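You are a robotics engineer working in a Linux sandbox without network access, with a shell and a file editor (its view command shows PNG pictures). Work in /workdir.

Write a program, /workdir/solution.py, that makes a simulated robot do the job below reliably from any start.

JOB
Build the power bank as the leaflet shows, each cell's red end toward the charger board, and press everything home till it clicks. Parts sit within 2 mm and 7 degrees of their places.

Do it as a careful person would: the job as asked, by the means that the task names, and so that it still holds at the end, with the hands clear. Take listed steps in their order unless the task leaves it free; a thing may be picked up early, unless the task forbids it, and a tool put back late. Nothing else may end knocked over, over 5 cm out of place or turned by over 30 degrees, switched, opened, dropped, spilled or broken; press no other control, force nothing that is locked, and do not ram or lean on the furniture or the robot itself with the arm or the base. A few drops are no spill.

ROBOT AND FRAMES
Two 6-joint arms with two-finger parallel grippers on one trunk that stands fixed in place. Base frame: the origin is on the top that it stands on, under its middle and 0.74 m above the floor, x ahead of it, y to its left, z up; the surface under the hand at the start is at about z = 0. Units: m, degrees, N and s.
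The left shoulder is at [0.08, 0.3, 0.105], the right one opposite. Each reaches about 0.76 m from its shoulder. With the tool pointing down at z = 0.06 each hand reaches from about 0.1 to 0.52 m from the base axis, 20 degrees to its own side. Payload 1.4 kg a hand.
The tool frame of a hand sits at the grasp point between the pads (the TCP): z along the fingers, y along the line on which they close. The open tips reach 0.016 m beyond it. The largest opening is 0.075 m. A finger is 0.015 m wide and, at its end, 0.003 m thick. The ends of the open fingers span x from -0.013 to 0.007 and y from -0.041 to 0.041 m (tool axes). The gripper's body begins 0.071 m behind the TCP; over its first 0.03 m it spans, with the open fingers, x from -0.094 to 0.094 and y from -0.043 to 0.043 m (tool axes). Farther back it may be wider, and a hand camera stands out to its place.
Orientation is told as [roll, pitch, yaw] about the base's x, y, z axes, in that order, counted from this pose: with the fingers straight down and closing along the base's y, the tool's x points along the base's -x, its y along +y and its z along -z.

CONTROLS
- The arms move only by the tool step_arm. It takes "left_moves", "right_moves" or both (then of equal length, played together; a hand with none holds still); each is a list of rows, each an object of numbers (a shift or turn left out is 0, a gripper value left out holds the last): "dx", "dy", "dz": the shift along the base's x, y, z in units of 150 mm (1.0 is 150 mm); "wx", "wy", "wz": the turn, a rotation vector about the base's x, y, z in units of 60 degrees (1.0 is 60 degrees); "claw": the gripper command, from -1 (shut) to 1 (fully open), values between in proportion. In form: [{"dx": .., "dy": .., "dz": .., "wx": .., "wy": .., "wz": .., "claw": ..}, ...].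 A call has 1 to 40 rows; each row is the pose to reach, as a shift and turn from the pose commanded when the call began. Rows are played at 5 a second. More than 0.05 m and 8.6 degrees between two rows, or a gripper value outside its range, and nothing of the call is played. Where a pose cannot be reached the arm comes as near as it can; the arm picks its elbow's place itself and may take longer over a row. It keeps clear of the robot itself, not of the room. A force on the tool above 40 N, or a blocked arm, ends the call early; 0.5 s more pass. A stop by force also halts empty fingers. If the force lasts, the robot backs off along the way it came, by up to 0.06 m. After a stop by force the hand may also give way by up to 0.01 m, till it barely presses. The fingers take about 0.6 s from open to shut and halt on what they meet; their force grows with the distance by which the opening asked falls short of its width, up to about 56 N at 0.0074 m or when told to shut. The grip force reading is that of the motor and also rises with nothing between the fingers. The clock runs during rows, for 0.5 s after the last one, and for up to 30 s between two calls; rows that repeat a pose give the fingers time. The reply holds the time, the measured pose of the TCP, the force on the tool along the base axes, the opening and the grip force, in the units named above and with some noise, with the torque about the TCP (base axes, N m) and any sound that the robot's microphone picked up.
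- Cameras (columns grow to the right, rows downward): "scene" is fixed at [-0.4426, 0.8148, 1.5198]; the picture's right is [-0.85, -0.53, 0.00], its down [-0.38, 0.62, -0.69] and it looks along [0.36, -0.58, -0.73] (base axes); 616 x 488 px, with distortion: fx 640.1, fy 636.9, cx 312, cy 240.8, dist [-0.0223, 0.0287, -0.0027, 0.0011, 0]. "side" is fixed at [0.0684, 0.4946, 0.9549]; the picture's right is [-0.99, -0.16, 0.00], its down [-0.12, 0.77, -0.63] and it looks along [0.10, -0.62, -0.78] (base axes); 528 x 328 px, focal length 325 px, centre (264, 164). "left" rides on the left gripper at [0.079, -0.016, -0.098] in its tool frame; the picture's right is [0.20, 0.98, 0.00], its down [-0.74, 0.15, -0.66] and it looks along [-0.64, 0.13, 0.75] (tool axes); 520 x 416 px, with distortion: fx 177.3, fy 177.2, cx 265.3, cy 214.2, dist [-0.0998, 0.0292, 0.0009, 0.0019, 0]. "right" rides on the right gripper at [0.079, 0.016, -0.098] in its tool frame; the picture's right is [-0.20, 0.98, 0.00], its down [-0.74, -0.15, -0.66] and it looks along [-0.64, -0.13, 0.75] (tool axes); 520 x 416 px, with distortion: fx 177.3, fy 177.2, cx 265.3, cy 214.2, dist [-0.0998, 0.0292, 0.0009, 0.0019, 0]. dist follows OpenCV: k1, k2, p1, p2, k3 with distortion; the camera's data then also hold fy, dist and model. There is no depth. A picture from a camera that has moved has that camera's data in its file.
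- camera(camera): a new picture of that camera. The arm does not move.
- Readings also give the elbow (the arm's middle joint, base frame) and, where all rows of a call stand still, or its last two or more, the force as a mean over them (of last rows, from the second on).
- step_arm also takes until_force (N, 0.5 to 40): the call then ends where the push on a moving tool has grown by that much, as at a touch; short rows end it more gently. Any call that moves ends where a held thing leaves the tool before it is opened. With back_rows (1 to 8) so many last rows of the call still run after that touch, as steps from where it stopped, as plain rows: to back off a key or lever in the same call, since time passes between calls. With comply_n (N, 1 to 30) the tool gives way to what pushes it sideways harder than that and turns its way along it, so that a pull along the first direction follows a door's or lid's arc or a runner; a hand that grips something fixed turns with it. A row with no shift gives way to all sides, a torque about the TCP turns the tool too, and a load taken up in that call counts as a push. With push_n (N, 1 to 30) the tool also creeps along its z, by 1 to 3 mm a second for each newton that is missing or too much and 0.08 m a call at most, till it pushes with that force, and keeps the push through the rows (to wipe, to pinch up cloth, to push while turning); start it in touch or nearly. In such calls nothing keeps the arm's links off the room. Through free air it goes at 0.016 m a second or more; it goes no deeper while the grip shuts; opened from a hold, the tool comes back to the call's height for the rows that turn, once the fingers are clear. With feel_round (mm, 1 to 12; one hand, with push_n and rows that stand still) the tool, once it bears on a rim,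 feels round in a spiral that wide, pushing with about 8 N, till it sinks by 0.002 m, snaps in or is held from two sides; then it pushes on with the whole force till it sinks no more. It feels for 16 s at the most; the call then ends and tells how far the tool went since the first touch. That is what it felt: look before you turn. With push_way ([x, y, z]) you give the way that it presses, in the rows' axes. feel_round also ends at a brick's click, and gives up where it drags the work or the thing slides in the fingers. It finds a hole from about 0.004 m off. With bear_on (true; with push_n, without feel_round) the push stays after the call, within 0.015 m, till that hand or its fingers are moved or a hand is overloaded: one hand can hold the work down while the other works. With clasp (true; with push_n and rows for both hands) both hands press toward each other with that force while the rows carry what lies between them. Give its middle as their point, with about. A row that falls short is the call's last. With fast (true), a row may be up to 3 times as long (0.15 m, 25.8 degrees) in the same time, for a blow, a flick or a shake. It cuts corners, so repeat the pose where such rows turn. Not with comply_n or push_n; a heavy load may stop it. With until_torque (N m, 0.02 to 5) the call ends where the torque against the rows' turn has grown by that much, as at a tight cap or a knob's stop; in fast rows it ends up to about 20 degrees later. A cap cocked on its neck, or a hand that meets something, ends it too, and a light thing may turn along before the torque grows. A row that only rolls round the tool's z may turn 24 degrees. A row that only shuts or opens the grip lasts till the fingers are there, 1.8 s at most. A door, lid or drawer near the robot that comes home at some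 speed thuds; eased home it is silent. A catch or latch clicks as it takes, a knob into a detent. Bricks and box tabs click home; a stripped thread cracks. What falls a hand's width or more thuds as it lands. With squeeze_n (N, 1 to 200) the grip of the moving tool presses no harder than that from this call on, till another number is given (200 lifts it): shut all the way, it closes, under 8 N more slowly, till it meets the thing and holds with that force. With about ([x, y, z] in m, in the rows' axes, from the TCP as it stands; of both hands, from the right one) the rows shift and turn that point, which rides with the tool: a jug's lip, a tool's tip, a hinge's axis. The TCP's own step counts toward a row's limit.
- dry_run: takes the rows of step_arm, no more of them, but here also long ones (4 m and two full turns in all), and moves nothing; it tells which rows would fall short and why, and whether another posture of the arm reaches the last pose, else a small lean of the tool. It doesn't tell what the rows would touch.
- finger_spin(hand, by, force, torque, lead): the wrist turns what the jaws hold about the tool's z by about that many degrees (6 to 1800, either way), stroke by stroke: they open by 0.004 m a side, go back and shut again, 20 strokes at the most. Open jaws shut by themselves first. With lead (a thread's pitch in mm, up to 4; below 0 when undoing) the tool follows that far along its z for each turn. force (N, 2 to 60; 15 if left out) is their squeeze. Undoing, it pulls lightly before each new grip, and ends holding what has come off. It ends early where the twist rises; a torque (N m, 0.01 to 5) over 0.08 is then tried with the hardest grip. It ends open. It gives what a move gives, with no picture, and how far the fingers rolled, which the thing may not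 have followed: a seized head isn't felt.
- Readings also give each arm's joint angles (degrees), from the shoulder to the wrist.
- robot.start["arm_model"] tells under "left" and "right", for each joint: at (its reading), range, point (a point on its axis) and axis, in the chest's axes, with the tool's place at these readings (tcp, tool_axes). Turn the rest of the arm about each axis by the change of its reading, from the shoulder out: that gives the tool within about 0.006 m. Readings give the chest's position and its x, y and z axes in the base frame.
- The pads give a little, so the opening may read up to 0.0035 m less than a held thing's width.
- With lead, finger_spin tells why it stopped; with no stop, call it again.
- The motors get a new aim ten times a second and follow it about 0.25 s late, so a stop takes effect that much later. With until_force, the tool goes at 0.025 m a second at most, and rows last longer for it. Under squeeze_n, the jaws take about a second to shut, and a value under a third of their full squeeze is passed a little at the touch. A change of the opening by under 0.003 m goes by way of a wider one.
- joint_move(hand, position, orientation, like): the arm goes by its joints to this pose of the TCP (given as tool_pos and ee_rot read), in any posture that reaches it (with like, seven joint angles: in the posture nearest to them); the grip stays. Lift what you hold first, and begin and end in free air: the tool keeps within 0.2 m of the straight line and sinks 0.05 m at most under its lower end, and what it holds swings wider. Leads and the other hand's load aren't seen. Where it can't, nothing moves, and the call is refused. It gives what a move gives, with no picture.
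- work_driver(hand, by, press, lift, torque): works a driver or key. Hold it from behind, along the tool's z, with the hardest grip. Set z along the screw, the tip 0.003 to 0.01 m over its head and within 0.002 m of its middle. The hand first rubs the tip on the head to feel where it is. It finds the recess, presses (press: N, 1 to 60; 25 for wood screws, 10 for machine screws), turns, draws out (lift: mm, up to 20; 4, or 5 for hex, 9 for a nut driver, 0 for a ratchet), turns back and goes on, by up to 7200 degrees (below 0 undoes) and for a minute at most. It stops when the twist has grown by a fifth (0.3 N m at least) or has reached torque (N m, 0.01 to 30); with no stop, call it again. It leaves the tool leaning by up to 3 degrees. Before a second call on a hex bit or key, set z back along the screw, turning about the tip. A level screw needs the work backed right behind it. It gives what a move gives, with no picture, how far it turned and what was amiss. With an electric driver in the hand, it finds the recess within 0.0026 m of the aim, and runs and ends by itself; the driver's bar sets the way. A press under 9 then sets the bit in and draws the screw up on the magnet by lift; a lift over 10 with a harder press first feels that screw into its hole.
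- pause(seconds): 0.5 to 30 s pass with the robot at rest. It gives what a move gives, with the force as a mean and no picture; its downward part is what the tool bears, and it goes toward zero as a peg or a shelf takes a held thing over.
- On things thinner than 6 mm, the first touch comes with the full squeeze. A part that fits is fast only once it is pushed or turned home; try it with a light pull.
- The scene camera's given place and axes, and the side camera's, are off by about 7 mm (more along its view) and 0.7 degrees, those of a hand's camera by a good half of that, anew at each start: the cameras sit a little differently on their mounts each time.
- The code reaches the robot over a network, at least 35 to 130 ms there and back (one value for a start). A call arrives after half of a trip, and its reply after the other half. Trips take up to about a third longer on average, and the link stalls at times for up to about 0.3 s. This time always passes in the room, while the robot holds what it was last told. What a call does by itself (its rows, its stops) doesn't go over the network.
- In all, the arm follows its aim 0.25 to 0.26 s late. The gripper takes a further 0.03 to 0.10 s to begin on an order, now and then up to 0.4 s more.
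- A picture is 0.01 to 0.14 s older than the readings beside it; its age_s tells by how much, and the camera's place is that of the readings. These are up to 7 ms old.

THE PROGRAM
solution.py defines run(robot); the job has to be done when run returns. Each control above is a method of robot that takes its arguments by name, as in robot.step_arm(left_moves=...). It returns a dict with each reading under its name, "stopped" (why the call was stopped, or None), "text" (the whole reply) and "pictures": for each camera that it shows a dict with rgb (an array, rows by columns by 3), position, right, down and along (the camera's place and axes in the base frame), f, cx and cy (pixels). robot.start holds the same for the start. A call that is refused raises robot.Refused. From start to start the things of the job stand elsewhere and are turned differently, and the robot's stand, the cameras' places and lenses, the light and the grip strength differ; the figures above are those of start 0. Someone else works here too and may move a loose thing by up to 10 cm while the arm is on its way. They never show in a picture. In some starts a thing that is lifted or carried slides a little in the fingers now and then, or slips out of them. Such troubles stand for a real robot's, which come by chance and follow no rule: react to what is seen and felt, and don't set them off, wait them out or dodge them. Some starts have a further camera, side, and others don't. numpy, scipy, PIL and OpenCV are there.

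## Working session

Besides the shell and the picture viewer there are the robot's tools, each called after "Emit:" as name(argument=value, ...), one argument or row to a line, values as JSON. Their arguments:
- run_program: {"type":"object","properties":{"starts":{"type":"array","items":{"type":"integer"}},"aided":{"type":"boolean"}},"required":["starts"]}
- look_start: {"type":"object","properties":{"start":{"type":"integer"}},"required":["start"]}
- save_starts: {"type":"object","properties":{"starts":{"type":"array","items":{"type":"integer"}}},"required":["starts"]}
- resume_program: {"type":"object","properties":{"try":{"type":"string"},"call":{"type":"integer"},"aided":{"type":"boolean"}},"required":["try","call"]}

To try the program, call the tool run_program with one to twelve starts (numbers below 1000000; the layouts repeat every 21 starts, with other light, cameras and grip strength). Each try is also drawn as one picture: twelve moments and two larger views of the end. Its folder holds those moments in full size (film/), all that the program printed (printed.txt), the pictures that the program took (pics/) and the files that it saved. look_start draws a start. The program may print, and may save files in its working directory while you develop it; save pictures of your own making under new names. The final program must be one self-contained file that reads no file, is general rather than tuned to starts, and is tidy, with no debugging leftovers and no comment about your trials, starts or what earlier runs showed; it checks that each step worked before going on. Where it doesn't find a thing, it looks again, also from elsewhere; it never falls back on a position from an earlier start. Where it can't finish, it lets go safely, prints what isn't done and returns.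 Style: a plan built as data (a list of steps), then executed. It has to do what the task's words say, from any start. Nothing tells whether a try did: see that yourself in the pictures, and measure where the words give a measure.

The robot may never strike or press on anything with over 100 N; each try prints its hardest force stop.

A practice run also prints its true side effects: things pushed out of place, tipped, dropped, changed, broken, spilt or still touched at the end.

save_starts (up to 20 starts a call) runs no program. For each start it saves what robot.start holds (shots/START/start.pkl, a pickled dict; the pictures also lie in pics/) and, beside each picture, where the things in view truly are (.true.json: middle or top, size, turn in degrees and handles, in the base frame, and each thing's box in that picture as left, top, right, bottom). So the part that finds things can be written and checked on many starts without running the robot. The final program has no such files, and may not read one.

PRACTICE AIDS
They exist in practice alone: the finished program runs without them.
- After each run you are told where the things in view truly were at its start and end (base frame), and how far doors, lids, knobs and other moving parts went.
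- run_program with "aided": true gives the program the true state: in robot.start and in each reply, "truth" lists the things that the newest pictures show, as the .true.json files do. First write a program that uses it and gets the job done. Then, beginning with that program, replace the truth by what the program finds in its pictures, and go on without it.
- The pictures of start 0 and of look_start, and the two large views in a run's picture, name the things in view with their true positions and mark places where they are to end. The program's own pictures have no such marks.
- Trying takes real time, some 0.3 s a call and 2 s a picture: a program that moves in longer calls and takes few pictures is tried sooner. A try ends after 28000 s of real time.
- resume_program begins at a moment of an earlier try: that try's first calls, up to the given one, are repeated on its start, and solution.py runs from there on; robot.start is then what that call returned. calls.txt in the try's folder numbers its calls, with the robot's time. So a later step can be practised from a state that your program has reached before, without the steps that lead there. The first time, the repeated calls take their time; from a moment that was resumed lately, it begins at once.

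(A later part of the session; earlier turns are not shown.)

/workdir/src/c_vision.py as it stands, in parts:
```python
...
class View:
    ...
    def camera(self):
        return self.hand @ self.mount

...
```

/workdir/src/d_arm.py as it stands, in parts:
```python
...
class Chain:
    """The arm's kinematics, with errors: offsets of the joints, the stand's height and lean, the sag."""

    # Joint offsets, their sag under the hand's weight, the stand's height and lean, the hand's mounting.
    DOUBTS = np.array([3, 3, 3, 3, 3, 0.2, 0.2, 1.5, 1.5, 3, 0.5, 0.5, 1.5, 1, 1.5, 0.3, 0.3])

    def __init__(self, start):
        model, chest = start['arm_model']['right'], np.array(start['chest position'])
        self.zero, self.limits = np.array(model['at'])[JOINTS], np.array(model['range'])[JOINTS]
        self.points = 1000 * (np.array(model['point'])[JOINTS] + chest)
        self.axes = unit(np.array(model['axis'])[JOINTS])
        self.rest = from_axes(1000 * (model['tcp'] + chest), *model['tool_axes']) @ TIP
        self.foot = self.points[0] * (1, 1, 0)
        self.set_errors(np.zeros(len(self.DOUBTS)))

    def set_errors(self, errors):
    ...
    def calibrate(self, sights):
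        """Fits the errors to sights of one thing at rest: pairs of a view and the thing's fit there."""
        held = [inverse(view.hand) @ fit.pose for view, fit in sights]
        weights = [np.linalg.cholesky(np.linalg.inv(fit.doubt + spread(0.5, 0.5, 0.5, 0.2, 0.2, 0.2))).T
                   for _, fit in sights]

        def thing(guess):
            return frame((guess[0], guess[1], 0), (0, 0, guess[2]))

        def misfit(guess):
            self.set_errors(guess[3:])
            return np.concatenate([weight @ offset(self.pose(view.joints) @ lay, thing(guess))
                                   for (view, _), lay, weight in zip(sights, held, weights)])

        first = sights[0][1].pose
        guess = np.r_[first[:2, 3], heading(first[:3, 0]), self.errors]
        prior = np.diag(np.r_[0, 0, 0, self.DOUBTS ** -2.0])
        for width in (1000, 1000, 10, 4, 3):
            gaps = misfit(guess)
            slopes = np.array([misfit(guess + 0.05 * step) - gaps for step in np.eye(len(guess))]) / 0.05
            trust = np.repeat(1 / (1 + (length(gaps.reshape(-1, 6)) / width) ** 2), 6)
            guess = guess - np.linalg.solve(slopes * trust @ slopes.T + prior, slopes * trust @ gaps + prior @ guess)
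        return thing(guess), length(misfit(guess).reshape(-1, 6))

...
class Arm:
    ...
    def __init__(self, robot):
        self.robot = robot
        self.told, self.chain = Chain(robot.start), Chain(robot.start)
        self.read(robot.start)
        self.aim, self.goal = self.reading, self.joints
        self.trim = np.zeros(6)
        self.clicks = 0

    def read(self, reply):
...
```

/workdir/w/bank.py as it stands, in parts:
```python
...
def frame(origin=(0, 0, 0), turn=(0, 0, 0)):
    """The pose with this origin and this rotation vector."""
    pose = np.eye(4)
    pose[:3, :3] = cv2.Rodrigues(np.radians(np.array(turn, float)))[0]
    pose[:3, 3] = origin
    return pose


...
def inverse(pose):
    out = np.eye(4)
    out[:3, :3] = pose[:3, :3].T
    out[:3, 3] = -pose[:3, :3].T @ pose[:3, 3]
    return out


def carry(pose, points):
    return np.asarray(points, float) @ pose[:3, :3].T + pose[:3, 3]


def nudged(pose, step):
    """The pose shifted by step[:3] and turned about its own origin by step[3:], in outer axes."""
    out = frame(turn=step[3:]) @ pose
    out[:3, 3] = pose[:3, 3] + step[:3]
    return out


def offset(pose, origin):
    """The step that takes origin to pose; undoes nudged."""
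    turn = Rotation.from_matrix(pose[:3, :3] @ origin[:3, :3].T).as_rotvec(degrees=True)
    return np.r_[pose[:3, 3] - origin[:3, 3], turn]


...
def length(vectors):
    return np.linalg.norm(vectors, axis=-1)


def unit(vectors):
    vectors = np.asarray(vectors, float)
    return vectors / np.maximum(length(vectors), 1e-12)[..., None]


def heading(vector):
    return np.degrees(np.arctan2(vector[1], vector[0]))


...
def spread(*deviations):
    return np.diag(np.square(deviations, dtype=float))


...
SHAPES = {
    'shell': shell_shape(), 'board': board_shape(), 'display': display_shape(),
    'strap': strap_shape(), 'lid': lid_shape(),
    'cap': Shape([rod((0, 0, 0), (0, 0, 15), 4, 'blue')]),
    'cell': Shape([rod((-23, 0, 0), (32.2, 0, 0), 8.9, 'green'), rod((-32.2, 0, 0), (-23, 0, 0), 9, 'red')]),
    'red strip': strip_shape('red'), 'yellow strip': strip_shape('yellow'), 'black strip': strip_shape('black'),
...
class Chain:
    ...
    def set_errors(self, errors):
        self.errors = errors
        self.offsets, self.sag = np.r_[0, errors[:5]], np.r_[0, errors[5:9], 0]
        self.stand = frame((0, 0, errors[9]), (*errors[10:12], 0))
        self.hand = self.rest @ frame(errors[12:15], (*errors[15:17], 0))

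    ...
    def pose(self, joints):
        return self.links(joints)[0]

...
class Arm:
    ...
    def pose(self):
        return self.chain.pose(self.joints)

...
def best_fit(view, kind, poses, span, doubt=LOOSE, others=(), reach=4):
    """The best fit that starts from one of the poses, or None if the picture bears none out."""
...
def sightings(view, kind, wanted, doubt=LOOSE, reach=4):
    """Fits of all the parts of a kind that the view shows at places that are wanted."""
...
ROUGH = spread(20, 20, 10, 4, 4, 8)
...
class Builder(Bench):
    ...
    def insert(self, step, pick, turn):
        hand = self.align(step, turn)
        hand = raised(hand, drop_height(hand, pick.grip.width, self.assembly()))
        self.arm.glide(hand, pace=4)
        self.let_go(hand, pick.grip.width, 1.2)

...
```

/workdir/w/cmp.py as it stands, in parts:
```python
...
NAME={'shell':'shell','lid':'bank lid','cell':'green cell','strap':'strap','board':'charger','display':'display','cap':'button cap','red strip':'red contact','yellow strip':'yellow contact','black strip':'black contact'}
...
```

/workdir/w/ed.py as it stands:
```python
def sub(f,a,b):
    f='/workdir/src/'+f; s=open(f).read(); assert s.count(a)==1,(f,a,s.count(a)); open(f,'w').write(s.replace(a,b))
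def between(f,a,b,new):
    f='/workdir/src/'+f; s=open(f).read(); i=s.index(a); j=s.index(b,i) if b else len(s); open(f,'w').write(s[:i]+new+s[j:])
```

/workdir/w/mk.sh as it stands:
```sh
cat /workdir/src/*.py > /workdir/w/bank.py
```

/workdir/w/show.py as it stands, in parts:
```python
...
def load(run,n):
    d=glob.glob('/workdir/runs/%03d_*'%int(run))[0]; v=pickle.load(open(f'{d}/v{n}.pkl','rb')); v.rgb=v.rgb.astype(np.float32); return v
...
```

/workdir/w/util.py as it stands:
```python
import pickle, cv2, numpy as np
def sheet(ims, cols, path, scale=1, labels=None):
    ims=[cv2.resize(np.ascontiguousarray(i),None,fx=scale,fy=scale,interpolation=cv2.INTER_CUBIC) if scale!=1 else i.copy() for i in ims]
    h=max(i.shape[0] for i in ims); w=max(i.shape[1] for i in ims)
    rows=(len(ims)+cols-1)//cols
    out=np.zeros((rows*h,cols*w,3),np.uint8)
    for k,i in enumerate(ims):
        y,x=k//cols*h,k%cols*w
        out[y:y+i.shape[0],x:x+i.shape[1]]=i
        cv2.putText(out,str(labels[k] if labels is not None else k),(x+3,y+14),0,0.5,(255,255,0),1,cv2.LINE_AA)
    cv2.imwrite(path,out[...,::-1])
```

```bash
cd /workdir && sed -n 200,234p src/b_shapes.py; cat w/show.py w/cmp.py w/jfit.py; ls w runs; ls start0 start0/pics
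```

```text
                   box((-7.8, 7.8), (3 + 9.3 * s, 3 + 10.3 * s), (1.6, 3.1), 'peg')]
    return Shape(solids, [edge for x, y in sockets for edge in rectangle(x, y, 7.3, 'silver', 2.5)])


def display_shape():
    bars = [rectangle((-4.55, 4.55), (y - 1.15, y + 1.15), 15.2, 'cyan') for y in (-5.45, -1.82, 1.82, 5.45)]
    return Shape([box((-7, 7), (-9, 9), (0, 15.2), 'black', step=1.2)], sum(bars, []))


def strip_shape(colour):
    discs = [rod((1.5 * s, y, 8.6), (1.9 * s, y, 8.6), 5, sides=12, against=colour)
             for y in (-22.1, 0, 22.1) for s in (-1, 1)]
    return Shape([box((-1.5, 1.5), (-31, 31), (0, 16.5), colour)] + discs)


def strap_shape():
    wedges = [Solid([(x, y + w * s, z) for x in (-7, 7) for s in (-1, 1) for w, z in ((1.5, 0), (4.7, 4.4))], 'orange')
              for y in (-11, 11)]
    return Shape([box((-7, 7), (-34, 34), (4.4, 6), 'orange')] + wedges)


def lid_shape():
    return Shape([slab(89, 34, (3, 5.4), 4.3, 'blue', step=3), box((-86.5, 86.5), (-31.5, 31.5), (1, 3))],
                 rectangle((-81.5, -65.7), (-6.8, 12.4), 5.4, 'gap'))


SHAPES = {
    'shell': shell_shape(), 'board': board_shape(), 'display': display_shape(),
    'strap': strap_shape(), 'lid': lid_shape(),
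    'cap': Shape([rod((0, 0, 0), (0, 0, 15), 4, 'blue')]),
    'cell': Shape([rod((-23, 0, 0), (32.2, 0, 0), 8.9, 'green'), rod((-32.2, 0, 0), (-23, 0, 0), 9, 'red')]),
    'red strip': strip_shape('red'), 'yellow strip': strip_shape('yellow'), 'black strip': strip_shape('black'),
}


from dev import *
import glob
def load(run,n):
    d=glob.glob('/workdir/runs/%03d_*'%int(run))[0]; v=pickle.load(open(f'{d}/v{n}.pkl','rb')); v.rgb=v.rgb.astype(np.float32); return v
def crop(v,box,size,items=(),gam=.7):
    im=(255*(np.clip(v.rgb,0,255)/255)**gam).astype(np.uint8); x0,y0,x1,y1=box; sc=size/(x1-x0)
    o=cv2.resize(im[y0:y1,x0:x1],None,fx=sc,fy=sc,interpolation=cv2.INTER_CUBIC)
    for shape,pose in items:
        e=v.edges(shape,pose)[0]
        if len(e):
            for p in v.traced(e,pose)[0]: cv2.circle(o,(int(((p[0]-x0+.5)*sc-.5)*16),int(((p[1]-y0+.5)*sc-.5)*16)),12,(255,0,255),-1,cv2.LINE_AA,4)
    return o
if __name__=='__main__':
    # show.py run n1,n2 [x0,y0,x1,y1] [raw]
    run=sys.argv[1]; ns=sys.argv[2].split(','); box=tuple(map(int,sys.argv[3].split(','))) if len(sys.argv)>3 else (110,40,410,260); ims=[];lab=[]
    both=len(sys.argv)>4 and sys.argv[4]=='both'; raw=len(sys.argv)>4 and sys.argv[4]=='raw'
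    for n in ns:
        v=load(run,n); last={}
        for k,f in v.fits:
            if k not in last or f.support>=last[k].support-.1: last[k]=f
        size=750 if len(ns)*(1+both)<=4 else 500
        if both or raw: ims.append(crop(v,box,size)); lab.append(n)
        if not raw: ims.append(crop(v,box,size,[(SHAPES[k],f.pose) for k,f in last.items() if f.support>.3])); lab.append(n)
    sheet(ims,min(len(ims),2 if size==750 else 3),'/workdir/w/a.png',labels=lab)
from show import *
NAME={'shell':'shell','lid':'bank lid','cell':'green cell','strap':'strap','board':'charger','display':'display','cap':'button cap','red strip':'red contact','yellow strip':'yellow contact','black strip':'black contact'}
MID={'board':4.5,'display':7.75,'cap':7.5,'cell':0,'strap':3,'lid':2.7,'shell':12}
def truth_in_shell(v,kind,near):
    sh=[t for t in v.truth if 'shell' in t['name']][0]; S=frame(1000*np.array(sh['centre'])-(0,0,12),(0,0,sh['yaw']))
    c=[(carry(inverse(S),1000*np.array(t['centre'])),t) for t in v.truth if NAME[kind] in t['name']]
    if not c: return None
    p,t=min(c,key=lambda x:length(x[0]-near)); return p,wrapped(t['yaw']-sh['yaw']),t['tilt']
if __name__=='__main__':
  for n in sys.argv[2].split(','):
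    v=load(sys.argv[1],n); sf=[f for k,f in v.fits if k=='shell']; pf=[(k,f) for k,f in v.fits if k!='shell']
    if not sf or not pf: continue
    S=max(sf,key=merit).pose; k,f=pf[-1]; L=inverse(S)@f.pose; e=carry(L,(0,0,MID.get(k,8.25))); t=truth_in_shell(v,k,e)
    print(n,k,'est',e,'yaw %.1f tilt %.1f s%.2f'%(heading(L[:3,0]),angle_between(L[:3,2],UP),f.support),'truth',t,'err',t and e-t[0],'hand',(inverse(S)@v.hand)[:3,3])
"""Joint fit: shell + seated parts; per-view 6-dof pose. make(**th) -> list of (Shape, pose in shell frame)."""
from show import *
from scipy.spatial import cKDTree
import inspect
def alledges(v,items,P):
    out=[]
    for S,L in items:
        oth=[(s,P@l) for s,l in items if s is not S]
        e,_=v.edges(S,P@L,oth)
        if len(e): out.append(Edges(carry(L,e.points),e.along@L[:3,:3].T,e.inward@L[:3,:3].T,e.colours))
    return Edges.joined(out)
def jfit(make,sig,views,Ps,reaches=(3,3,2,2,2,2),sb=.15):
    theta={k:p.default for k,p in inspect.signature(make).parameters.items()}
    names=list(theta); th=np.array([theta[n] for n in names],float); th0=th.copy(); sg=np.array([sig.get(n,1.0) for n in names]); Ps=list(Ps); bias=0; n=len(th)
    for reach in reaches:
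        S=make(**dict(zip(names,th))); rows=[];rhs=[]; M=n+6*len(views)+1; allm=[]
        Sp=[make(**dict(zip(names,th+.05*np.eye(n)[k]))) for k in range(n)]
        for i,v in enumerate(views):
            P=Ps[i]; e=alledges(v,S,P); miss,sure,sl,_=v.misses(e,P,reach); px,al,ac=v.traced(e,P); J=np.zeros((len(e),M))
            for k in range(n):
                e2=alledges(v,Sp[k],P); p2,_,a2=v.traced(e2,P)
                d,ix=cKDTree(np.c_[e2.points,a2*3,e2.colours*9]).query(np.c_[e.points,ac*3,e.colours*9]); m=((p2[ix]-px)*ac).sum(1)
                J[:,k]=np.where((np.abs(m)<.3)&(d<1.3),m/.05,0)
            J[:,n+6*i:n+6*i+6]=sl; J[:,-1]=1
            w=np.sqrt(sure/(1+((miss-bias)/(.3*reach))**2)**2)/.3*.5
            rows.append(J*w[:,None]); rhs.append(miss*w); allm.append((miss-bias)[sure>.3])
        pr=np.r_[1/sg,np.tile([.2,.2,.2,1,1,.5],len(views)),1/sb]; cur=np.r_[th-th0,np.zeros(6*len(views)),0]
        A=np.vstack(rows+[np.diag(pr)]); x=np.linalg.lstsq(A,np.r_[np.concatenate(rhs),-pr*cur],rcond=None)[0]; C=np.sqrt(np.diag(np.linalg.inv(A.T@A)))
        th=th+x[:n]; Ps=[nudged(P,x[n+6*i:n+6*i+6]) for i,P in enumerate(Ps)]; bias=x[-1]
    m=np.concatenate(allm)
    print('  '.join('%s=%.2f(%.2f)'%t for t in zip(names,th,C)),'| bias %.2f'%bias,'med %.2f'%np.median(np.abs(m)),'in %.2f'%(np.abs(m)<.8).mean())
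    return make(**dict(zip(names,th))),Ps
def shellpose(v,P0,others=()):
    f=best_fit(v,'shell',[levelled(P0)@frame(turn=(0,0,t)) for t in range(-6,7,3)],12,RESTING,[(s,P0@l) for s,l in others]); return f and f.pose
def zoom(v,items,P,centre,half=40,size=500):
    c=v.pixels(carry(P,[centre]))[0].round().astype(int); box=(max(c[0]-half,0),max(c[1]-half,0),max(c[0]-half,0)+2*half,max(c[1]-half,0)+2*half)
    o=crop(v,box,size); sc=size/(2*half)
    if items:
      for p in v.traced(alledges(v,items,P),P)[0]: cv2.circle(o,(int(((p[0]-box[0]+.5)*sc-.5)*16),int(((p[1]-box[1]+.5)*sc-.5)*16)),12,(255,0,255),-1,cv2.LINE_AA,4)
    return o
runs:
003_start1
004_start4
005_start4
006_start12
006_start13
006_start5
007_start1
007_start11
007_start7
007_start9
008_start2
009_start2
010_start2
011_start10
011_start13
012_start10
013_start14
014_start14
015_start14
016_start14
017_start14
018_start14
019_start14
020_start14
021_start14
022_start14
022_start15
022_start17

w:
__pycache__
a.png
b.png
ba.py
ba_board.py
ba_fing.py
ba_fing2.py
ba_shell.py
bank.py
base.py
board_views.pkl
cmp.py
dev.py
ed.py
fit_shell.py
hook.py
jfit.py
kcal.py
lay.py
lg.sh
mk.sh
o1.py
o2.py
o3.py
plantest.py
sc0.png
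sc1.png
sc2.png
sc3.png
shapefit.py
shell_006_start12.pkl
shell_006_start13.pkl
shell_006_start5.pkl
shell_views.pkl
show.py
t1.py
t10.py
t11.py
t12.py
t13.py
t14.py
t15.py
t16.py
t2.py
t3.py
t4.py
t5.py
t6.py
t7.py
t8.py
t9.py
util.py
vis0.py
start0:
pics

start0/pics:
000_left.json
000_left.png
000_right.json
000_right.png
000_scene.json
000_scene.png
000_side.json
000_side.png
```

View /workdir/start0/pics/000_side.png

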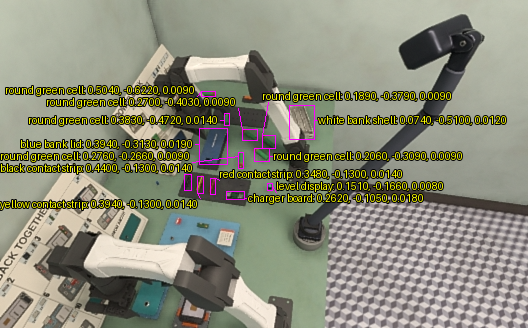

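```bash
cd /workdir && sed -n 160,193p src/b_shapes.py; cat w/dev.py | head -60; for r in 022_start14 022_start15 022_start17; do grep -A22 'get_bearings' runs/$r/log.txt | cut -c1-120 | head -24; done
```

```text
    rings = [np.array([np.interp(depth, -corners[:, 0, 2], column) for column in corners.reshape(3, 12).T]).reshape(4, 3)
             for depth in np.r_[0:12:1.5, 12:52:3]]
    return np.vstack([np.linspace(ring[k], ring[k + 2], int(length(ring[k + 2] - ring[k]) / 2.5) + 2)
                      for ring in rings for k in (0, 1)]) + (0, 0, 1)


SKIN = {side: finger_skin(side) for side in (-1, 1)}
FINGERS = {side: Shape([Solid(finger_points(side, 0)[k:k + 2].reshape(-1, 3)) for k in (0, 1)])
           for side in (-1, 1)}
GRIPPER = Shape([box((-70, 8), (-62, 62), (-130, -51))])


PLUS_SIGNS = np.array([(x, y, 3.9) for x in (-47, 23.2) for y in (-22.05, 0, 22.05)])


def shell_shape():
    solids = [box((-89, 89), (-34, 34), (0, 3.9)),
              box((-60.5, -58.5), (-32, 32), (0, 15.8))]
    marks = []
    for s in (-1, 1):
        solids += [box((-53, 81), (9.9 * s, 12.1 * s), (0, 10.7)), box((-89, 89), (32 * s, 34 * s), (0, 24)),
                   box((87 * s, 89 * s), (-34, 34), (0, 24))]
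        for edge, inward in ((0, -s), (2, s)):
            marks.append(line((s * (89 - edge), -29, 24), (s * (89 - edge), 29, 24), (inward, 0, 0), 'white'))
            marks += [line((a, s * (34 - edge), 24), (b, s * (34 - edge), 24), (0, inward, 0), 'white', 2.5)
                      for a, b in ((-84, -31), (-11, 39), (59, 84))]
        marks.append(line((s - 59.5, -28, 15.8), (s - 59.5, 28, 15.8), (-s, 0, 0), 'white', 3.5))
        for middle, arm in itertools.product(PLUS_SIGNS, map(direction, range(0, 360, 90))):
            side = s * np.cross(UP, arm)
            marks.append(line(middle + 1.5 * arm + 0.6 * side, middle + 2.5 * arm + 0.6 * side, -side, 'plus'))
    return Shape(solids, marks)


def board_shape():
import sys; sys.path.insert(0,'/workdir/w')
import pickle, time
from bank import *
from util import sheet
np.set_printoptions(precision=2,suppress=True,linewidth=170)
def camT(p): return from_axes(1000*np.array(p['position']),p['right'],p['down'],p['along'])
class FakeRobot:
    def __init__(s,start): s.start=start
def old_views(run):
    D=pickle.load(open(f'/workdir/runs/{run}/log.pkl','rb')); arm=Arm(FakeRobot(D['start']))
    given=inverse(arm.reading@TIP)@camT(D['start']['pictures']['right']); V=[]
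    for l in D['log']:
        if l['name']=='side': continue
        arm.read(l['r']); p=l['pic']; hand=camT(p)@inverse(given); q=arm.told.solve(hand,arm.joints)
        v=View(p['rgb'].astype(np.float32),Lens(p),q,hand,given,arm.opening); v.name=l['name']; v.truth=l['truth']; V.append(v)
    return arm,given,V
def draw(v,items,sc=3,pad=15,others=(),whole=False,gam=0.7):
    uv=[];
    for shape,pose in items:
        e=shape if isinstance(shape,Edges) else v.edges(shape,pose,[o for o in others if o[1] is not pose])[0]
        if len(e): uv.append(v.traced(e,pose)[0])
    im=(255*(np.clip(v.rgb,0,255)/255)**gam).astype(np.uint8)
    if not uv: return im
    q=np.vstack(uv); x0,y0=np.maximum(q.min(0)-pad,0).astype(int); x1,y1=(q.max(0)+pad).astype(int)
    if whole: x0,y0,x1,y1=0,0,520,340
    if sc<0: sc=-sc/max(min(x1,520)-x0,min(y1,416)-y0)
    o=cv2.resize(im[y0:y1,x0:x1],None,fx=sc,fy=sc,interpolation=cv2.INTER_CUBIC)
    for p in q: cv2.circle(o,(int(((p[0]-x0+.5)*sc-.5)*16),int(((p[1]-y0+.5)*sc-.5)*16)),14,(255,0,255),-1,cv2.LINE_AA,4)
    return o
def prep(run,fing):
    arm,given,V=old_views(run); g=np.mean([v.rgb[375:410,260:330].mean((0,1)) for v in V[8:14]],0); g=(g.mean()/g).astype(np.float32)
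    for v in V: v.rgb=v.rgb*g
    m=find_mount([V[k] for k in fing],given)
    for v in V: v.mount=m
    return arm,m,V
def truth_pose(t): return frame((1000*t['centre'][0],1000*t['centre'][1],1000*t['foot_top_z'][0]),(0,0,t['yaw']))
def find_shell(v):
    S=SHAPES['shell']; best=None
    for c,l,w,a in v.patches('white',15):
        if 120<l<250 and 50<w<125:
            poses=[frame((c[0],c[1],z),(0,0,a+d)) for d in (-8,-4,0,4,8) for z in (-8,0,8)]
            for p in v.search(S,poses,20):
                f=v.fit(S,p,spread(20,20,10,4,4,8),reach=7); f=v.fit(S,p,spread(20,20,10,4,4,8),start=f.pose,reach=3)
                if best is None or f.support*f.seen**.3>best.support*best.seen**.3: best=f
    if best is None: return None
    P=np.array([(x,y,3.9) for x in (-47,23.2) for y in (-22,0,22)]); a=[v.tint_at(carry(best.pose,P*s),'red').mean() for s in ((1,1,1),(-1,-1,1))]
    if a[1]>a[0]: best.pose=best.pose@frame(turn=(0,0,180))
    best.tell=abs(a[1]-a[0]); return best
[66 58s] get_bearings   -> None 
     lid@P(389.0,-318.9,18.5 h-96.3 t0.3) 1.06
     board@P(280.0,-98.3,16.4 h-85.4 t0.2) 0.58
     red strip@P(372.5,-115.3,4.5 h-174.9 t0.8) 0.51
     cell@P(189.8,-418.6,8.4 h39.1 t0.4) 0.80
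     cell@P(149.4,-431.5,8.8 h-118.7 t1.1) 0.71
     display@P(150.9,-346.3,2.5 h165.2 t0.1) 0.76
     cap@P(278.8,-462.5,4.4 h24.8 t0.6) 0.51
     cell@P(298.2,-603.7,8.6 h-175.9 t0.9) 0.79
     cell@P(117.2,-527.3,8.7 h91.9 t1.1) 0.54
     strap@P(298.6,-641.6,11.5 h103.8 t0.7) 0.57
     strap@P(201.8,-667.0,11.3 h104.0 t0.9) 0.61
     yellow strip@P(416.5,-112.1,5.0 h-174.8 t1.0) 0.71
     black strip@P(463.6,-108.3,5.6 h-175.8 t1.0) 0.46
     black strip@P(187.9,-401.1,5.7 h128.1 t5.7) 0.13
     black strip@P(293.2,-626.7,5.7 h94.7 t1.3) 0.04
     cell@P(463.2,-469.0,9.8 h103.8 t0.1) 0.72
     cell@P(502.1,-593.6,5.1 h-88.6 t0.2) 0.48
     black strip@P(378.6,-405.6,2.7 h-95.8 t5.7) 0.13
     black strip@P(320.8,-358.8,4.6 h-175.9 t3.9) 0.12
[66 58s] === SAVED 0 call 66
[69 82s] glide P(225.0,-620.0,-4.0 h178.1 t0.0) pace=4 -> True err [ 0.22  1.23  6.53 -0.15 -0.1   0.11] F [ 2.7 -0.4  6
[70 83s] glide P(225.0,-620.0,-4.0 h178.1 t0.0) pace=4 push=5 -> True err [ 0.65  1.56  6.15 -0.05 -0.2   0.11] F [0.3 1
[63 54s] get_bearings   -> None 
     cell@P(149.9,-47.8,7.8 h81.8 t0.8) 0.55
     cell@P(305.8,-323.4,8.5 h-145.2 t0.3) 0.57
     cell@P(187.3,-311.0,8.2 h-150.6 t2.1) 0.78
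     display@P(188.4,-150.9,4.3 h-171.3 t1.3) 0.87
     cell@P(484.9,-518.9,13.9 h-100.6 t1.1) 0.51
     strap@P(363.0,-584.7,10.7 h-106.9 t1.8) 0.43
     board@P(245.8,-7.8,15.9 h-86.6 t0.8) 0.51
     red strip@P(337.3,-24.3,2.8 h-175.5 t1.4) 0.80
     black strip@P(280.3,-554.4,1.7 h-119.5 t7.1) 0.04
     cell@P(168.5,-576.4,8.5 h134.1 t0.5) 0.35
     strap@P(265.4,-551.3,8.8 h-109.2 t1.9) 0.45
     cap@P(472.0,-51.1,-0.4 h6.8 t0.6) 0.59
     yellow strip@P(382.4,-22.2,5.4 h-175.7 t1.2) 0.47
     black strip@P(428.7,-19.7,5.0 h-175.7 t1.1) 0.44
     cell@P(485.1,-399.3,13.8 h110.5 t0.3) 0.53
     black strip@P(192.0,-321.0,5.7 h119.2 t8.6) 0.14
     strap@P(360.9,-583.3,11.9 h-109.1 t1.0) 0.60
     black strip@P(353.2,-596.0,4.2 h-108.5 t11.0) 0.19
     lid@P(410.4,-216.7,18.3 h-111.3 t0.1) 0.95
     cell@P(497.6,-423.1,8.1 h110.0 t0.3) 0.11
[63 54s] === SAVED 0 call 63
[66 77s] glide P(195.0,-550.0,-4.0 h178.1 t0.0) pace=4 -> True err [ 0.17 -0.43  8.96 -0.25 -0.04 -0.18] F [ 1.9 -1.3 10
[66 60s] get_bearings   -> None 
     lid@P(402.0,-333.4,18.3 h-98.1 t0.1) 1.00
     board@P(263.7,-113.8,15.9 h-94.2 t1.0) 0.46
     display@P(311.4,-42.7,4.4 h-170.5 t1.8) 0.87
     cell@P(488.2,-493.2,13.8 h-123.4 t0.7) 0.54
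     cell@P(400.5,-479.8,17.1 h-33.4 t2.7) 0.49
     cell@P(179.8,-341.1,4.7 h-142.3 t1.1) 0.71
     red strip@P(350.2,-145.0,5.8 h175.5 t0.3) 0.70
     cell@P(157.1,-427.2,9.2 h-89.9 t1.6) 0.75
     cell@P(142.3,-523.1,7.0 h-65.8 t1.3) 0.44
     strap@P(427.0,-669.4,0.8 h-89.6 t1.4) 0.28
     strap@P(316.1,-646.5,13.1 h-91.4 t0.4) 0.54
     cap@P(445.2,-29.4,-0.9 h14.4 t2.3) 0.60
     yellow strip@P(397.3,-148.4,5.5 h176.2 t0.7) 0.56
     black strip@P(444.0,-150.9,4.8 h175.4 t3.7) 0.34
     cell@P(514.2,-597.2,4.8 h100.0 t3.5) 0.39
     strap@P(416.4,-651.0,12.3 h-92.0 t0.6) 0.38
     black strip@P(265.3,-126.8,4.9 h-93.9 t1.1) 0.15
[66 60s] === SAVED 0 call 66
[69 83s] glide P(225.0,-655.0,-4.0 h178.1 t0.0) pace=4 -> True err [ 0.09 -0.41  8.74 -0.48 -0.05 -0.12] F [ 2.9 -1.3  7
[70 85s] glide P(225.0,-655.0,-4.0 h178.1 t0.0) pace=4 push=5 -> True err [ 0.72  0.01  8.44 -0.39 -0.16 -0.12] F [-0.2 
[70 85s] touch r391 az-65 4.7 7.7 4.4 9.0
[73 93s] glide P(190.0,-580.0,-4.0 h65.2 t0.0) pace=4 -> True err [ 0.06  1.28  7.97 -0.1  -0.11  0.43] F [-0.6  0.2  7.
```

```bash
cd /workdir && sh w/mk.sh && cat > w/t17.py <<'E'
from show import *
from scipy.optimize import least_squares
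import glob
data=[]
for d in ('022_start14','022_start15','022_start17'):
    b,n=pickle.load(open(f'runs/{d}/state_0.pkl','rb')); T=pickle.load(open(f'runs/{d}/touch.pkl','rb'))
    S=[]
    for f in sorted(glob.glob(f'runs/{d}/v*.pkl')):
        v=pickle.load(open(f,'rb')); v.rgb=v.rgb.astype(np.float32)
        for fit in sightings(v,'shell',lambda s:s[0]<450 and s[1]<0,ROUGH,6):
            if fit.support>.75 and fit.seen>.5: S.append((v.joints,inverse(v.hand)@fit.pose,np.linalg.cholesky(np.linalg.inv(fit.doubt+spread(.5,.5,.5,.2,.2,.2))).T))
    print(d,len(S),len(T),b.arm.chain.errors)
    data.append((b.arm.chain,b.shell,S,T))
pickle.dump(data,open('/tmp/caldata.pkl','wb'))
E
time PYTHONPATH=w python w/t17.py
```

```text
Traceback (most recent call last):
  File "/workdir/w/t17.py", line 1, in <module>
    from show import *
  File "/workdir/w/show.py", line 1, in <module>
    from dev import *
  File "/workdir/w/dev.py", line 3, in <module>
    from bank import *
  File "/workdir/w/bank.py", line 13, in <module>
    import cv2
ModuleNotFoundError: No module named 'cv2'

real	0m0.088s
user	0m0.071s
sys	0m0.016s
```

```bash
cd /workdir && time python w/t17.py
```

```text
022_start14 14 13 [-0.36  0.41 -0.77 -0.18  1.92  0.1  -0.06  0.93  1.15  0.07  0.05 -0.7  -1.37 -0.36 -0.19  0.09 -0.06]
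022_start15 12 9 [-0.69  0.82  0.38  0.03 -1.29  0.08 -0.05  1.21  1.13 -0.27 -0.33 -0.38 -1.25 -0.19  0.09 -0.    0.16]
022_start17 13 11 [-0.45  0.04 -2.53  0.31 -3.99  0.09 -0.05  0.91  1.22  0.11  0.02 -0.59 -1.3   0.66 -0.49  0.1  -0.02]
real	0m5.609s
user	0m5.636s
sys	0m0.131s
```

```bash
cd /workdir && cat > w/t18.py <<'E'
from show import *
from scipy.optimize import least_squares
data=pickle.load(open('/tmp/caldata.pkl','rb'))
print('names: o2 o3 o4 o5 o6 | s2 s3 s4 s5 | h leanx leany | hx hy hz rx ry')
for ch,sh,S,T in data:
    D=np.array([3,3,3,3,3,1,1,1.5,1.5,3,.5,.5,1.5,1,1.5,.3,.3])
    def res(x):
        ch.set_errors(x[4:]); th=frame((x[0],x[1],0),(0,0,x[2]))
        r=[w@offset(ch.pose(q)@l,th) for q,l,w in S]
        r=[a/np.sqrt(1+(length(a)/5)**2) for a in r]
        # contact height corrected for force: both samples, extrapolate to 3N
        t=[(ch.pose(q1)[2,3]+0.12*f1[2]-x[3])/.3 for q1,f1,q2,f2 in T]
        return np.r_[np.concatenate(r),t,x[4:]/D]
    x0=np.r_[sh[:2,3],heading(sh[:3,0]),1,ch.errors]
    o=least_squares(res,x0); C=np.sqrt(np.diag(np.linalg.inv(o.jac.T@o.jac)))
    print(o.x[3:],'\n',C[3:]); print('  touch res',res(o.x)[6*len(S):6*len(S)+len(T)]*.3, 'sight rms',np.sqrt(np.mean(res(o.x)[:6*len(S)]**2)))
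    print('  z,f',[(round(ch.pose(q1)[2,3],1),f1[2],round(ch.pose(q2)[2,3],1),f2[2]) for q1,f1,q2,f2 in T])
E
time python w/t18.py
```

```text
names: o2 o3 o4 o5 o6 | s2 s3 s4 s5 | h leanx leany | hx hy hz rx ry
[ 2.75 -0.37  0.2  -0.69 -0.2   1.91  0.16 -0.02  0.91  1.2  -0.33 -0.02 -0.73 -1.3  -0.4  -0.1   0.07 -0.1 ] 
 [0.33 0.31 0.66 0.56 0.1  0.17 0.06 0.15 0.21 0.43 2.29 0.03 0.09 0.34 0.35 1.22 0.11 0.13]
  touch res [ 0.17 -0.16  0.04 -0.11  0.01  0.12 -0.15  0.09 -0.1   0.05 -0.03  0.18 -0.1 ] sight rms 0.6597872577058048
  z,f [(np.float64(2.1), np.float64(6.5), np.float64(1.7), np.float64(7.0)), (np.float64(1.8), np.float64(6.4), np.float64(1.6), np.float64(9.5)), (np.float64(1.8), np.float64(8.0), np.float64(1.7), np.float64(8.7)), (np.float64(1.7), np.float64(8.2), np.float64(1.7), np.float64(10.4)), (np.float64(2.0), np.float64(6.5), np.float64(1.8), np.float64(9.3)), (np.float64(2.0), np.float64(7.3), np.float64(1.8), np.float64(8.1)), (np.float64(1.8), np.float64(6.6), np.float64(1.4), np.float64(8.2)), (np.float64(1.6), np.float64(10.6), np.float64(1.6), np.float64(10.7)), (np.float64(1.5), np.float64(9.9), np.float64(1.5), np.float64(11.1)), (np.float64(1.8), np.float64(8.5), np.float64(1.6), np.float64(8.7)), (np.float64(2.0), np.float64(6.4), np.float64(1.8), np.float64(6.9)), (np.float64(2.2), np.float64(5.9), np.float64(1.9), np.float64(7.0)), (np.float64(2.0), np.float64(5.8), np.float64(1.6), np.float64(7.0))]
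[ 2.95 -0.38  0.28  0.66  0.01 -1.12  0.16  0.04  1.12  1.33 -0.4  -0.01 -0.78 -1.39 -0.17  0.18  0.13  0.13] 
 [0.37 0.3  0.76 0.61 0.11 0.16 0.06 0.19 0.25 0.43 2.48 0.05 0.14 0.37 0.37 1.25 0.12 0.13]
  touch res [ 0.04  0.02  0.27 -0.33 -0.1   0.2  -0.09  0.04 -0.05] sight rms 0.7167010936143648
  z,f [(np.float64(1.8), np.float64(10.3), np.float64(1.5), np.float64(10.3)), (np.float64(1.8), np.float64(10.0), np.float64(1.7), np.float64(10.9)), (np.float64(1.6), np.float64(13.2), np.float64(1.5), np.float64(13.4)), (np.float64(1.5), np.float64(9.1), np.float64(1.5), np.float64(11.6)), (np.float64(2.0), np.float64(6.9), np.float64(1.7), np.float64(9.4)), (np.float64(2.2), np.float64(7.6), np.float64(1.7), np.float64(9.3)), (np.float64(2.1), np.float64(6.4), np.float64(1.4), np.float64(6.7)), (np.float64(2.3), np.float64(6.1), np.float64(1.8), np.float64(7.3)), (np.float64(1.8), np.float64(8.9), np.float64(1.6), np.float64(9.9))]
[ 3.43 -0.2  -0.44 -2.49  0.29 -4.01  0.16  0.07  0.79  1.25  0.04  0.04 -0.8  -1.19  0.69 -0.43  0.12 -0.09] 
 [0.36 0.36 0.7  0.58 0.1  0.22 0.06 0.16 0.22 0.47 2.33 0.03 0.12 0.34 0.38 1.23 0.12 0.14]
  touch res [ 0.03  0.19 -0.2  -0.24  0.05  0.24 -0.13  0.03  0.16 -0.05 -0.07] sight rms 0.5227394673528835
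  z,f [(np.float64(2.5), np.float64(7.7), np.float64(2.2), np.float64(9.0)), (np.float64(2.7), np.float64(7.5), np.float64(2.5), np.float64(8.7)), (np.float64(2.2), np.float64(8.2), np.float64(2.1), np.float64(9.6)), (np.float64(2.0), np.float64(9.6), np.float64(2.0), np.float64(11.1)), (np.float64(2.3), np.float64(9.8), np.float64(2.3), np.float64(11.4)), (np.float64(2.4), np.float64(10.5), np.float64(2.3), np.float64(10.7)), (np.float64(2.4), np.float64(7.8), np.float64(2.2), np.float64(10.3)), (np.float64(2.4), np.float64(9.0), np.float64(2.3), np.float64(11.4)), (np.float64(2.6), np.float64(8.0), np.float64(2.4), np.float64(10.3)), (np.float64(2.5), np.float64(7.1), np.float64(2.2), np.float64(6.8)), (np.float64(2.6), np.float64(6.4), np.float64(2.3), np.float64(9.0))]
real	0m3.017s
user	0m3.131s
sys	0m0.068s
```

```bash
cd /workdir && cat > w/t19.py <<'E'
from show import *
from scipy.optimize import least_squares
data=pickle.load(open('/tmp/caldata.pkl','rb'))
M=np.array([0,0,0,0,0,.16,.03,.95,1.25,0,0,-.75,-1.3,0,0,.1,0])
for D in (np.array([3,3,3,3,3,.04,.08,.3,.3,3,.3,.3,.7,.7,1,.2,.2]),np.array([3,3,3,3,3,.03,.05,.2,.3,1,.1,.1,.5,.7,.5,.2,.2]),np.array([1,1,3,3,3,.03,.05,.2,.3,.5,.1,.1,.5,.7,.5,.2,.2])):
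  for ch,sh,S,T in data:
    def res(x):
        ch.set_errors(x[3:]); th=frame((x[0],x[1],0),(0,0,x[2]))
        r=[w@offset(ch.pose(q)@l,th) for q,l,w in S]
        r=[a/np.sqrt(1+(length(a)/5)**2) for a in r]
        return np.r_[np.concatenate(r),(x[3:]-M)/D]
    x0=np.r_[sh[:2,3],heading(sh[:3,0]),M]
    o=least_squares(res,x0); res(o.x)
    t=np.array([ch.pose(q1)[2,3]+0.12*f1[2] for q1,f1,q2,f2 in T])
    print(o.x[3:],'\n   touch',t,'sd %.2f'%t.std())
E
time python w/t19.py; grep -h fit_mount runs/02[12]*/log.txt runs/013*/log.txt | cut -c1-200 | sed 's/.*->//' 
```

```text
[-0.43  0.29 -0.83 -0.2   1.9   0.16  0.01  0.92  1.27  0.05  0.03 -0.84 -1.49 -0.31  0.03  0.1  -0.04] 
   touch [2.66 2.28 2.45 2.19 2.7  2.96 2.82 2.74 2.53 2.93 3.09 3.43 3.23] sd 0.35
[-0.58  0.39  0.65  0.02 -1.12  0.16  0.03  1.11  1.3  -1.18 -0.14 -0.71 -1.44 -0.18  0.05  0.1   0.13] 
   touch [4.09 3.82 3.65 2.85 3.81 4.24 4.14 3.5  2.81] sd 0.50
[-0.41 -0.08 -2.62  0.29 -3.96  0.16  0.02  0.9   1.33  0.09 -0.   -0.82 -1.41  0.59 -0.27  0.1  -0.02] 
   touch [4.3  4.1  3.39 2.97 3.29 3.66 3.53 3.33 3.82 3.86 3.96] sd 0.38
[-0.48  0.25 -0.81 -0.2   1.9   0.16  0.02  0.91  1.26  0.04  0.02 -0.77 -1.45 -0.31  0.03  0.1  -0.04] 
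   touch [2.97 2.58 2.68 2.37 2.8  3.04 2.89 2.77 2.58 2.97 3.13 3.44 3.22] sd 0.28
[-0.5   0.5   0.5   0.04 -1.11  0.16  0.03  1.08  1.3  -0.2  -0.05 -0.75 -1.43 -0.15 -0.01  0.11  0.13] 
   touch [3.47 3.31 3.36 2.67 3.27 3.63 3.42 3.26 2.94] sd 0.27
[-0.46 -0.16 -2.54  0.29 -3.96  0.16  0.02  0.91  1.34  0.06 -0.   -0.76 -1.37  0.59 -0.08  0.1  -0.02] 
   touch [4.5  4.25 3.48 3.04 3.29 3.67 3.51 3.39 3.92 3.98 4.07] sd 0.42
[-0.45  0.21 -0.79 -0.2   1.9   0.16  0.02  0.91  1.26  0.    0.02 -0.77 -1.43 -0.32  0.04  0.1  -0.05] 
   touch [2.89 2.52 2.66 2.39 2.78 2.99 2.82 2.79 2.6  2.95 3.07 3.37 3.15] sd 0.26
[-0.45  0.47  0.51  0.04 -1.11  0.15  0.04  1.08  1.3  -0.07 -0.04 -0.75 -1.41 -0.15  0.02  0.11  0.12] 
   touch [3.41 3.28 3.41 2.72 3.18 3.52 3.26 3.15 2.94] sd 0.23
[-0.44 -0.17 -2.53  0.29 -3.96  0.16  0.02  0.91  1.34  0.02 -0.   -0.77 -1.37  0.59 -0.08  0.1  -0.02] 
   touch [4.46 4.22 3.46 3.04 3.3  3.67 3.49 3.37 3.88 3.92 4.02] sd 0.41
 None [ 2.16  4.77  2.14  0.04 -0.3  -0.15]
 None [ 1.92  4.7   2.03  0.02 -0.19 -0.17]
 None [ 2.08  1.67  5.2  -0.03 -0.06  0.57]
 None [ 2.17  1.58  5.08 -0.07 -0.13  0.54]
 None [ 9.36 -1.   -1.39  0.27 -0.19  0.04]
 None [ 9.4  -0.97 -1.35  0.28 -0.19  0.05]
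 None [ 2.16  4.93  2.25  0.05 -0.32 -0.07]
 None [ 2.1   4.78  1.94  0.03 -0.23 -0.15]
real	0m8.002s
user	0m8.124s
sys	0m0.052s
```

```bash
cd /workdir && cat > /tmp/e.py <<'E'
import sys; sys.path.insert(0,'w')
from ed import *
between('d_arm.py','    # Joint offsets, their sag','    def __init__','''    # Joint offsets, their sag under the hand's weight, the stand's height and lean, the hand's mounting.
    USUAL = np.array([0, 0, 0, 0, 0, 0.16, 0.03, 0.95, 1.3, 0, 0, -0.77, -1.4, 0, 0, 0.1, 0])
    DOUBTS = np.array([3, 3, 3, 3, 3, 0.03, 0.05, 0.25, 0.3, 1.5, 0.2, 0.2, 0.6, 0.8, 0.7, 0.2, 0.2])

''')
sub('d_arm.py',"slopes * trust @ gaps + prior @ guess)","\n                                            slopes * trust @ gaps + prior @ (guess - np.r_[0, 0, 0, self.USUAL]))")
sub('d_arm.py',"slopes * trust @ slopes.T + prior, \n","slopes * trust @ slopes.T + prior,\n")
sub('d_arm.py',"        self.read(robot.start)\n        self.aim,","        self.chain.set_errors(Chain.USUAL)\n        self.read(robot.start)\n        self.aim,")
E
python /tmp/e.py; sh w/mk.sh; cat > w/t20.py <<'E'
from show import *
from cmp import NAME
import glob
ALL=[]
for d in ('022_start14','022_start15','022_start17'):
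    b,n=pickle.load(open(f'runs/{d}/state_0.pkl','rb')); V=[]
    for f in sorted(glob.glob(f'runs/{d}/v*.pkl')):
        v=pickle.load(open(f,'rb')); v.rgb=v.rgb.astype(np.float32); V.append(v)
    b.calibrate(V); print(d,b.arm.chain.errors)
    T={}
    for v in V:
        for t in v.truth: T[(t['name'],round(t['centre'][0],2),round(t['centre'][1],2))]=t
    sh=[t for t in T.values() if 'shell' in t['name']][0]; W=frame(1000*np.array(sh['centre'])-(0,0,12),(0,0,sh['yaw']))@inverse(b.shell)
    for p in b.loose:
        if p.worth<.25: continue
        c=[t for t in T.values() if NAME[p.kind] in t['name']]
        if not c: continue
        t=min(c,key=lambda t:length(1000*np.array(t['centre'])-carry(W,p.middle)))
        H=np.zeros((6,6)); g=np.zeros(6); zs=[]; dirs=[]
        wide=spread(30,30,30,3,3,20)
        for v in V:
            if length(p.middle-v.camera[:3,3])>300: continue
            f=best_fit(v,p.kind,[p.pose],7,wide)
            if not f or f.support<.75 or f.seen<.6: continue
            r=unit(p.middle-v.camera[:3,3]); C=f.doubt+spread(.5,.5,.5,.3,.3,.3); C[:3,:3]+=np.outer(r,r)*36
            I=np.linalg.inv(C); H+=I; g+=I@offset(f.pose,p.pose); zs.append(f.pose[2,3]); dirs.append(r)
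        if len(zs)<2: continue
        C=np.linalg.inv(H); P=nudged(p.pose,C@g)
        foot=1000*t['foot_top_z'][0]+(9 if p.kind=='cell' else 0)
        e=carry(W,carry(P,SHAPES[p.kind].middle))-1000*np.array(t['centre'])
        print('  %-12s n%d z %.1f(%.1f) truth %.1f  dz %.1f  dxy %s  single-view z %.1f +- %.1f'%(p.kind,len(zs),P[2,3],C[2,2]**.5,foot,P[2,3]-foot,e[:2],np.mean(zs)-foot,np.std(zs)))
E
time python w/t20.py
```

```text
022_start14 [-0.44  0.26 -0.82 -0.2   1.9   0.16  0.02  0.91  1.3   0.04  0.03 -0.82 -1.5  -0.33  0.05  0.1  -0.04]
  lid          n12 z 16.8(0.4) truth 16.0  dz 0.8  dxy [0.11 0.52]  single-view z 1.4 +- 0.8
  board        n6 z 13.3(0.6) truth 13.0  dz 0.3  dxy [-0.5   0.66]  single-view z 3.3 +- 1.1
  red strip    n3 z 7.2(0.8) truth 5.0  dz 2.2  dxy [-0.43  1.41]  single-view z -2.3 +- 2.6
  cell         n10 z 10.2(0.4) truth 6.0  dz 4.2  dxy [-1.34  0.75]  single-view z -3.4 +- 5.5
  cell         n7 z 9.4(0.5) truth 9.0  dz 0.4  dxy [-1.16 -0.64]  single-view z -4.7 +- 3.6
  display      n9 z 0.8(0.4) truth 0.0  dz 0.8  dxy [-0.57  0.19]  single-view z 1.1 +- 2.0
  cap          n9 z 5.2(0.4) truth 5.0  dz 0.2  dxy [-0.69 -0.75]  single-view z -7.8 +- 5.1
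  cell         n2 z 11.2(1.4) truth 7.0  dz 4.2  dxy [-0.95  1.08]  single-view z -2.8 +- 3.6
  cell         n2 z 5.9(1.9) truth 9.0  dz -3.1  dxy [-2.16 -2.3 ]  single-view z -8.9 +- 8.5
  strap        n2 z 11.8(1.3) truth 10.0  dz 1.8  dxy [-0.13  0.66]  single-view z 2.5 +- 0.9
  yellow strip n3 z 6.5(1.0) truth 5.0  dz 1.5  dxy [0.73 0.94]  single-view z -1.6 +- 2.3
  black strip  n2 z 5.1(1.7) truth 5.0  dz 0.1  dxy [2.75 2.13]  single-view z -1.6 +- 1.6
022_start15 [-0.54  0.53  0.5   0.03 -1.12  0.16  0.03  1.1   1.33 -0.4  -0.1  -0.74 -1.47 -0.17  0.03  0.1   0.13]
  cell         n4 z 9.8(0.8) truth 9.0  dz 0.8  dxy [-0.67 -0.41]  single-view z -2.5 +- 1.0
  cell         n11 z 9.6(0.4) truth 6.0  dz 3.6  dxy [ 0.13 -1.48]  single-view z -2.3 +- 5.1
  cell         n8 z 9.1(0.4) truth 9.0  dz 0.1  dxy [ 0.36 -1.56]  single-view z -3.2 +- 2.6
  display      n10 z 1.0(0.4) truth 0.0  dz 1.0  dxy [ 0.22 -0.58]  single-view z 1.6 +- 2.0
  board        n3 z 12.9(0.9) truth 13.0  dz -0.1  dxy [-0.9   0.16]  single-view z 0.9 +- 1.6
  red strip    n4 z 6.7(1.1) truth 5.0  dz 1.7  dxy [-1.36  0.65]  single-view z -6.4 +- 2.9
  yellow strip n5 z 5.7(0.7) truth 5.0  dz 0.7  dxy [-0.36  1.82]  single-view z -3.8 +- 3.1
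  lid          n11 z 17.4(0.4) truth 16.0  dz 1.4  dxy [-0.11  0.69]  single-view z 1.4 +- 0.9
022_start17 [-0.42 -0.13 -2.57  0.29 -3.97  0.16  0.03  0.9   1.38  0.05 -0.   -0.81 -1.42  0.62 -0.13  0.11 -0.02]
  lid          n7 z 17.3(0.5) truth 16.0  dz 1.3  dxy [-0.11  0.76]  single-view z 1.4 +- 0.9
  board        n2 z 14.4(1.4) truth 13.0  dz 1.4  dxy [-0.51  0.32]  single-view z 2.1 +- 0.6
  display      n2 z 3.5(1.2) truth 0.0  dz 3.5  dxy [-1.19  0.59]  single-view z 3.1 +- 0.1
  cell         n6 z 17.7(0.5) truth 14.0  dz 3.7  dxy [-0.05  0.04]  single-view z 2.1 +- 1.7
  cell         n14 z 10.3(0.4) truth 9.0  dz 1.3  dxy [-0.62 -0.2 ]  single-view z -5.7 +- 4.7
  red strip    n3 z 6.8(0.7) truth 5.0  dz 1.8  dxy [0.81 0.39]  single-view z -3.4 +- 2.7
  cell         n9 z 9.3(0.4) truth 9.0  dz 0.3  dxy [-0.44 -1.21]  single-view z -4.8 +- 3.4
  cell         n3 z 10.5(1.3) truth 9.0  dz 1.5  dxy [-0.44 -0.99]  single-view z -2.9 +- 0.7
  strap        n2 z 12.3(1.3) truth 10.0  dz 2.3  dxy [-0.4   0.36]  single-view z 2.1 +- 1.1
  yellow strip n4 z 8.1(0.6) truth 5.0  dz 3.1  dxy [-0.7   1.24]  single-view z -1.1 +- 2.9
  black strip  n3 z 7.9(0.9) truth 5.0  dz 2.9  dxy [-0.13  1.11]  single-view z -1.0 +- 2.1
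real	0m12.862s
user	0m12.890s
sys	0m0.280s
```

```bash
cd /workdir && python - <<'E'
import json
T=json.load(open('shots/14/pics/000_scene.true.json')) if __import__('os').path.exists('shots/14/pics/000_scene.true.json') else None
import glob
f=glob.glob('shots/14/**/*.true.json',recursive=True); print(f)
seen=set()
for g in f:
    T=json.load(open(g)); T=T if isinstance(T,list) else T.get('things',T)
    for t in T:
        if t['name'] in seen: continue
        seen.add(t['name']); print({k:v for k,v in t.items() if k!='box'})
E
```

```text
['shots/14/pics/000_side.true.json', 'shots/14/pics/000_scene.true.json', 'shots/14/pics/000_right.true.json', 'shots/14/pics/000_left.true.json']
{'name': 'white bank shell', 'centre': [0.282, -0.311, 0.012], 'size': [0.178, 0.068, 0.024], 'yaw': -86.0, 'tilt': 0, 'foot_top_z': [0.0, 0.024]}
{'name': 'red contact strip', 'centre': [0.368, -0.119, 0.014], 'size': [0.004, 0.062, 0.017], 'yaw': 4.0, 'tilt': 0, 'foot_top_z': [0.005, 0.022]}
{'name': 'yellow contact strip', 'centre': [0.414, -0.115, 0.014], 'size': [0.004, 0.062, 0.017], 'yaw': 4.0, 'tilt': 0, 'foot_top_z': [0.005, 0.022]}
{'name': 'black contact strip', 'centre': [0.46, -0.112, 0.014], 'size': [0.004, 0.062, 0.017], 'yaw': 4.0, 'tilt': 0, 'foot_top_z': [0.005, 0.022]}
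{'name': 'charger board', 'centre': [0.281, -0.1, 0.018], 'size': [0.023, 0.06, 0.009], 'yaw': -86.0, 'tilt': 0, 'foot_top_z': [0.013, 0.022]}
{'name': 'level display', 'centre': [0.15, -0.347, 0.008], 'size': [0.014, 0.018, 0.016], 'yaw': 166.0, 'tilt': 0, 'foot_top_z': [0.0, 0.016]}
{'name': 'blue button cap', 'centre': [0.276, -0.464, 0.013], 'size': [0.008, 0.008, 0.015], 'yaw': -12.0, 'tilt': 0, 'foot_top_z': [0.005, 0.02]}
{'name': 'round green cell', 'centre': [0.491, -0.592, 0.009], 'size': [0.065, 0.018, 0.018], 'yaw': -89.0, 'tilt': 0, 'foot_top_z': [0.0, 0.018]}
{'name': 'orange cell strap', 'centre': [0.199, -0.667, 0.013], 'size': [0.014, 0.068, 0.006], 'yaw': -76.0, 'tilt': 0, 'foot_top_z': [0.01, 0.016]}
{'name': 'blue bank lid', 'centre': [0.388, -0.321, 0.019], 'size': [0.178, 0.068, 0.005], 'yaw': -97.0, 'tilt': 0, 'foot_top_z': [0.016, 0.022]}
```

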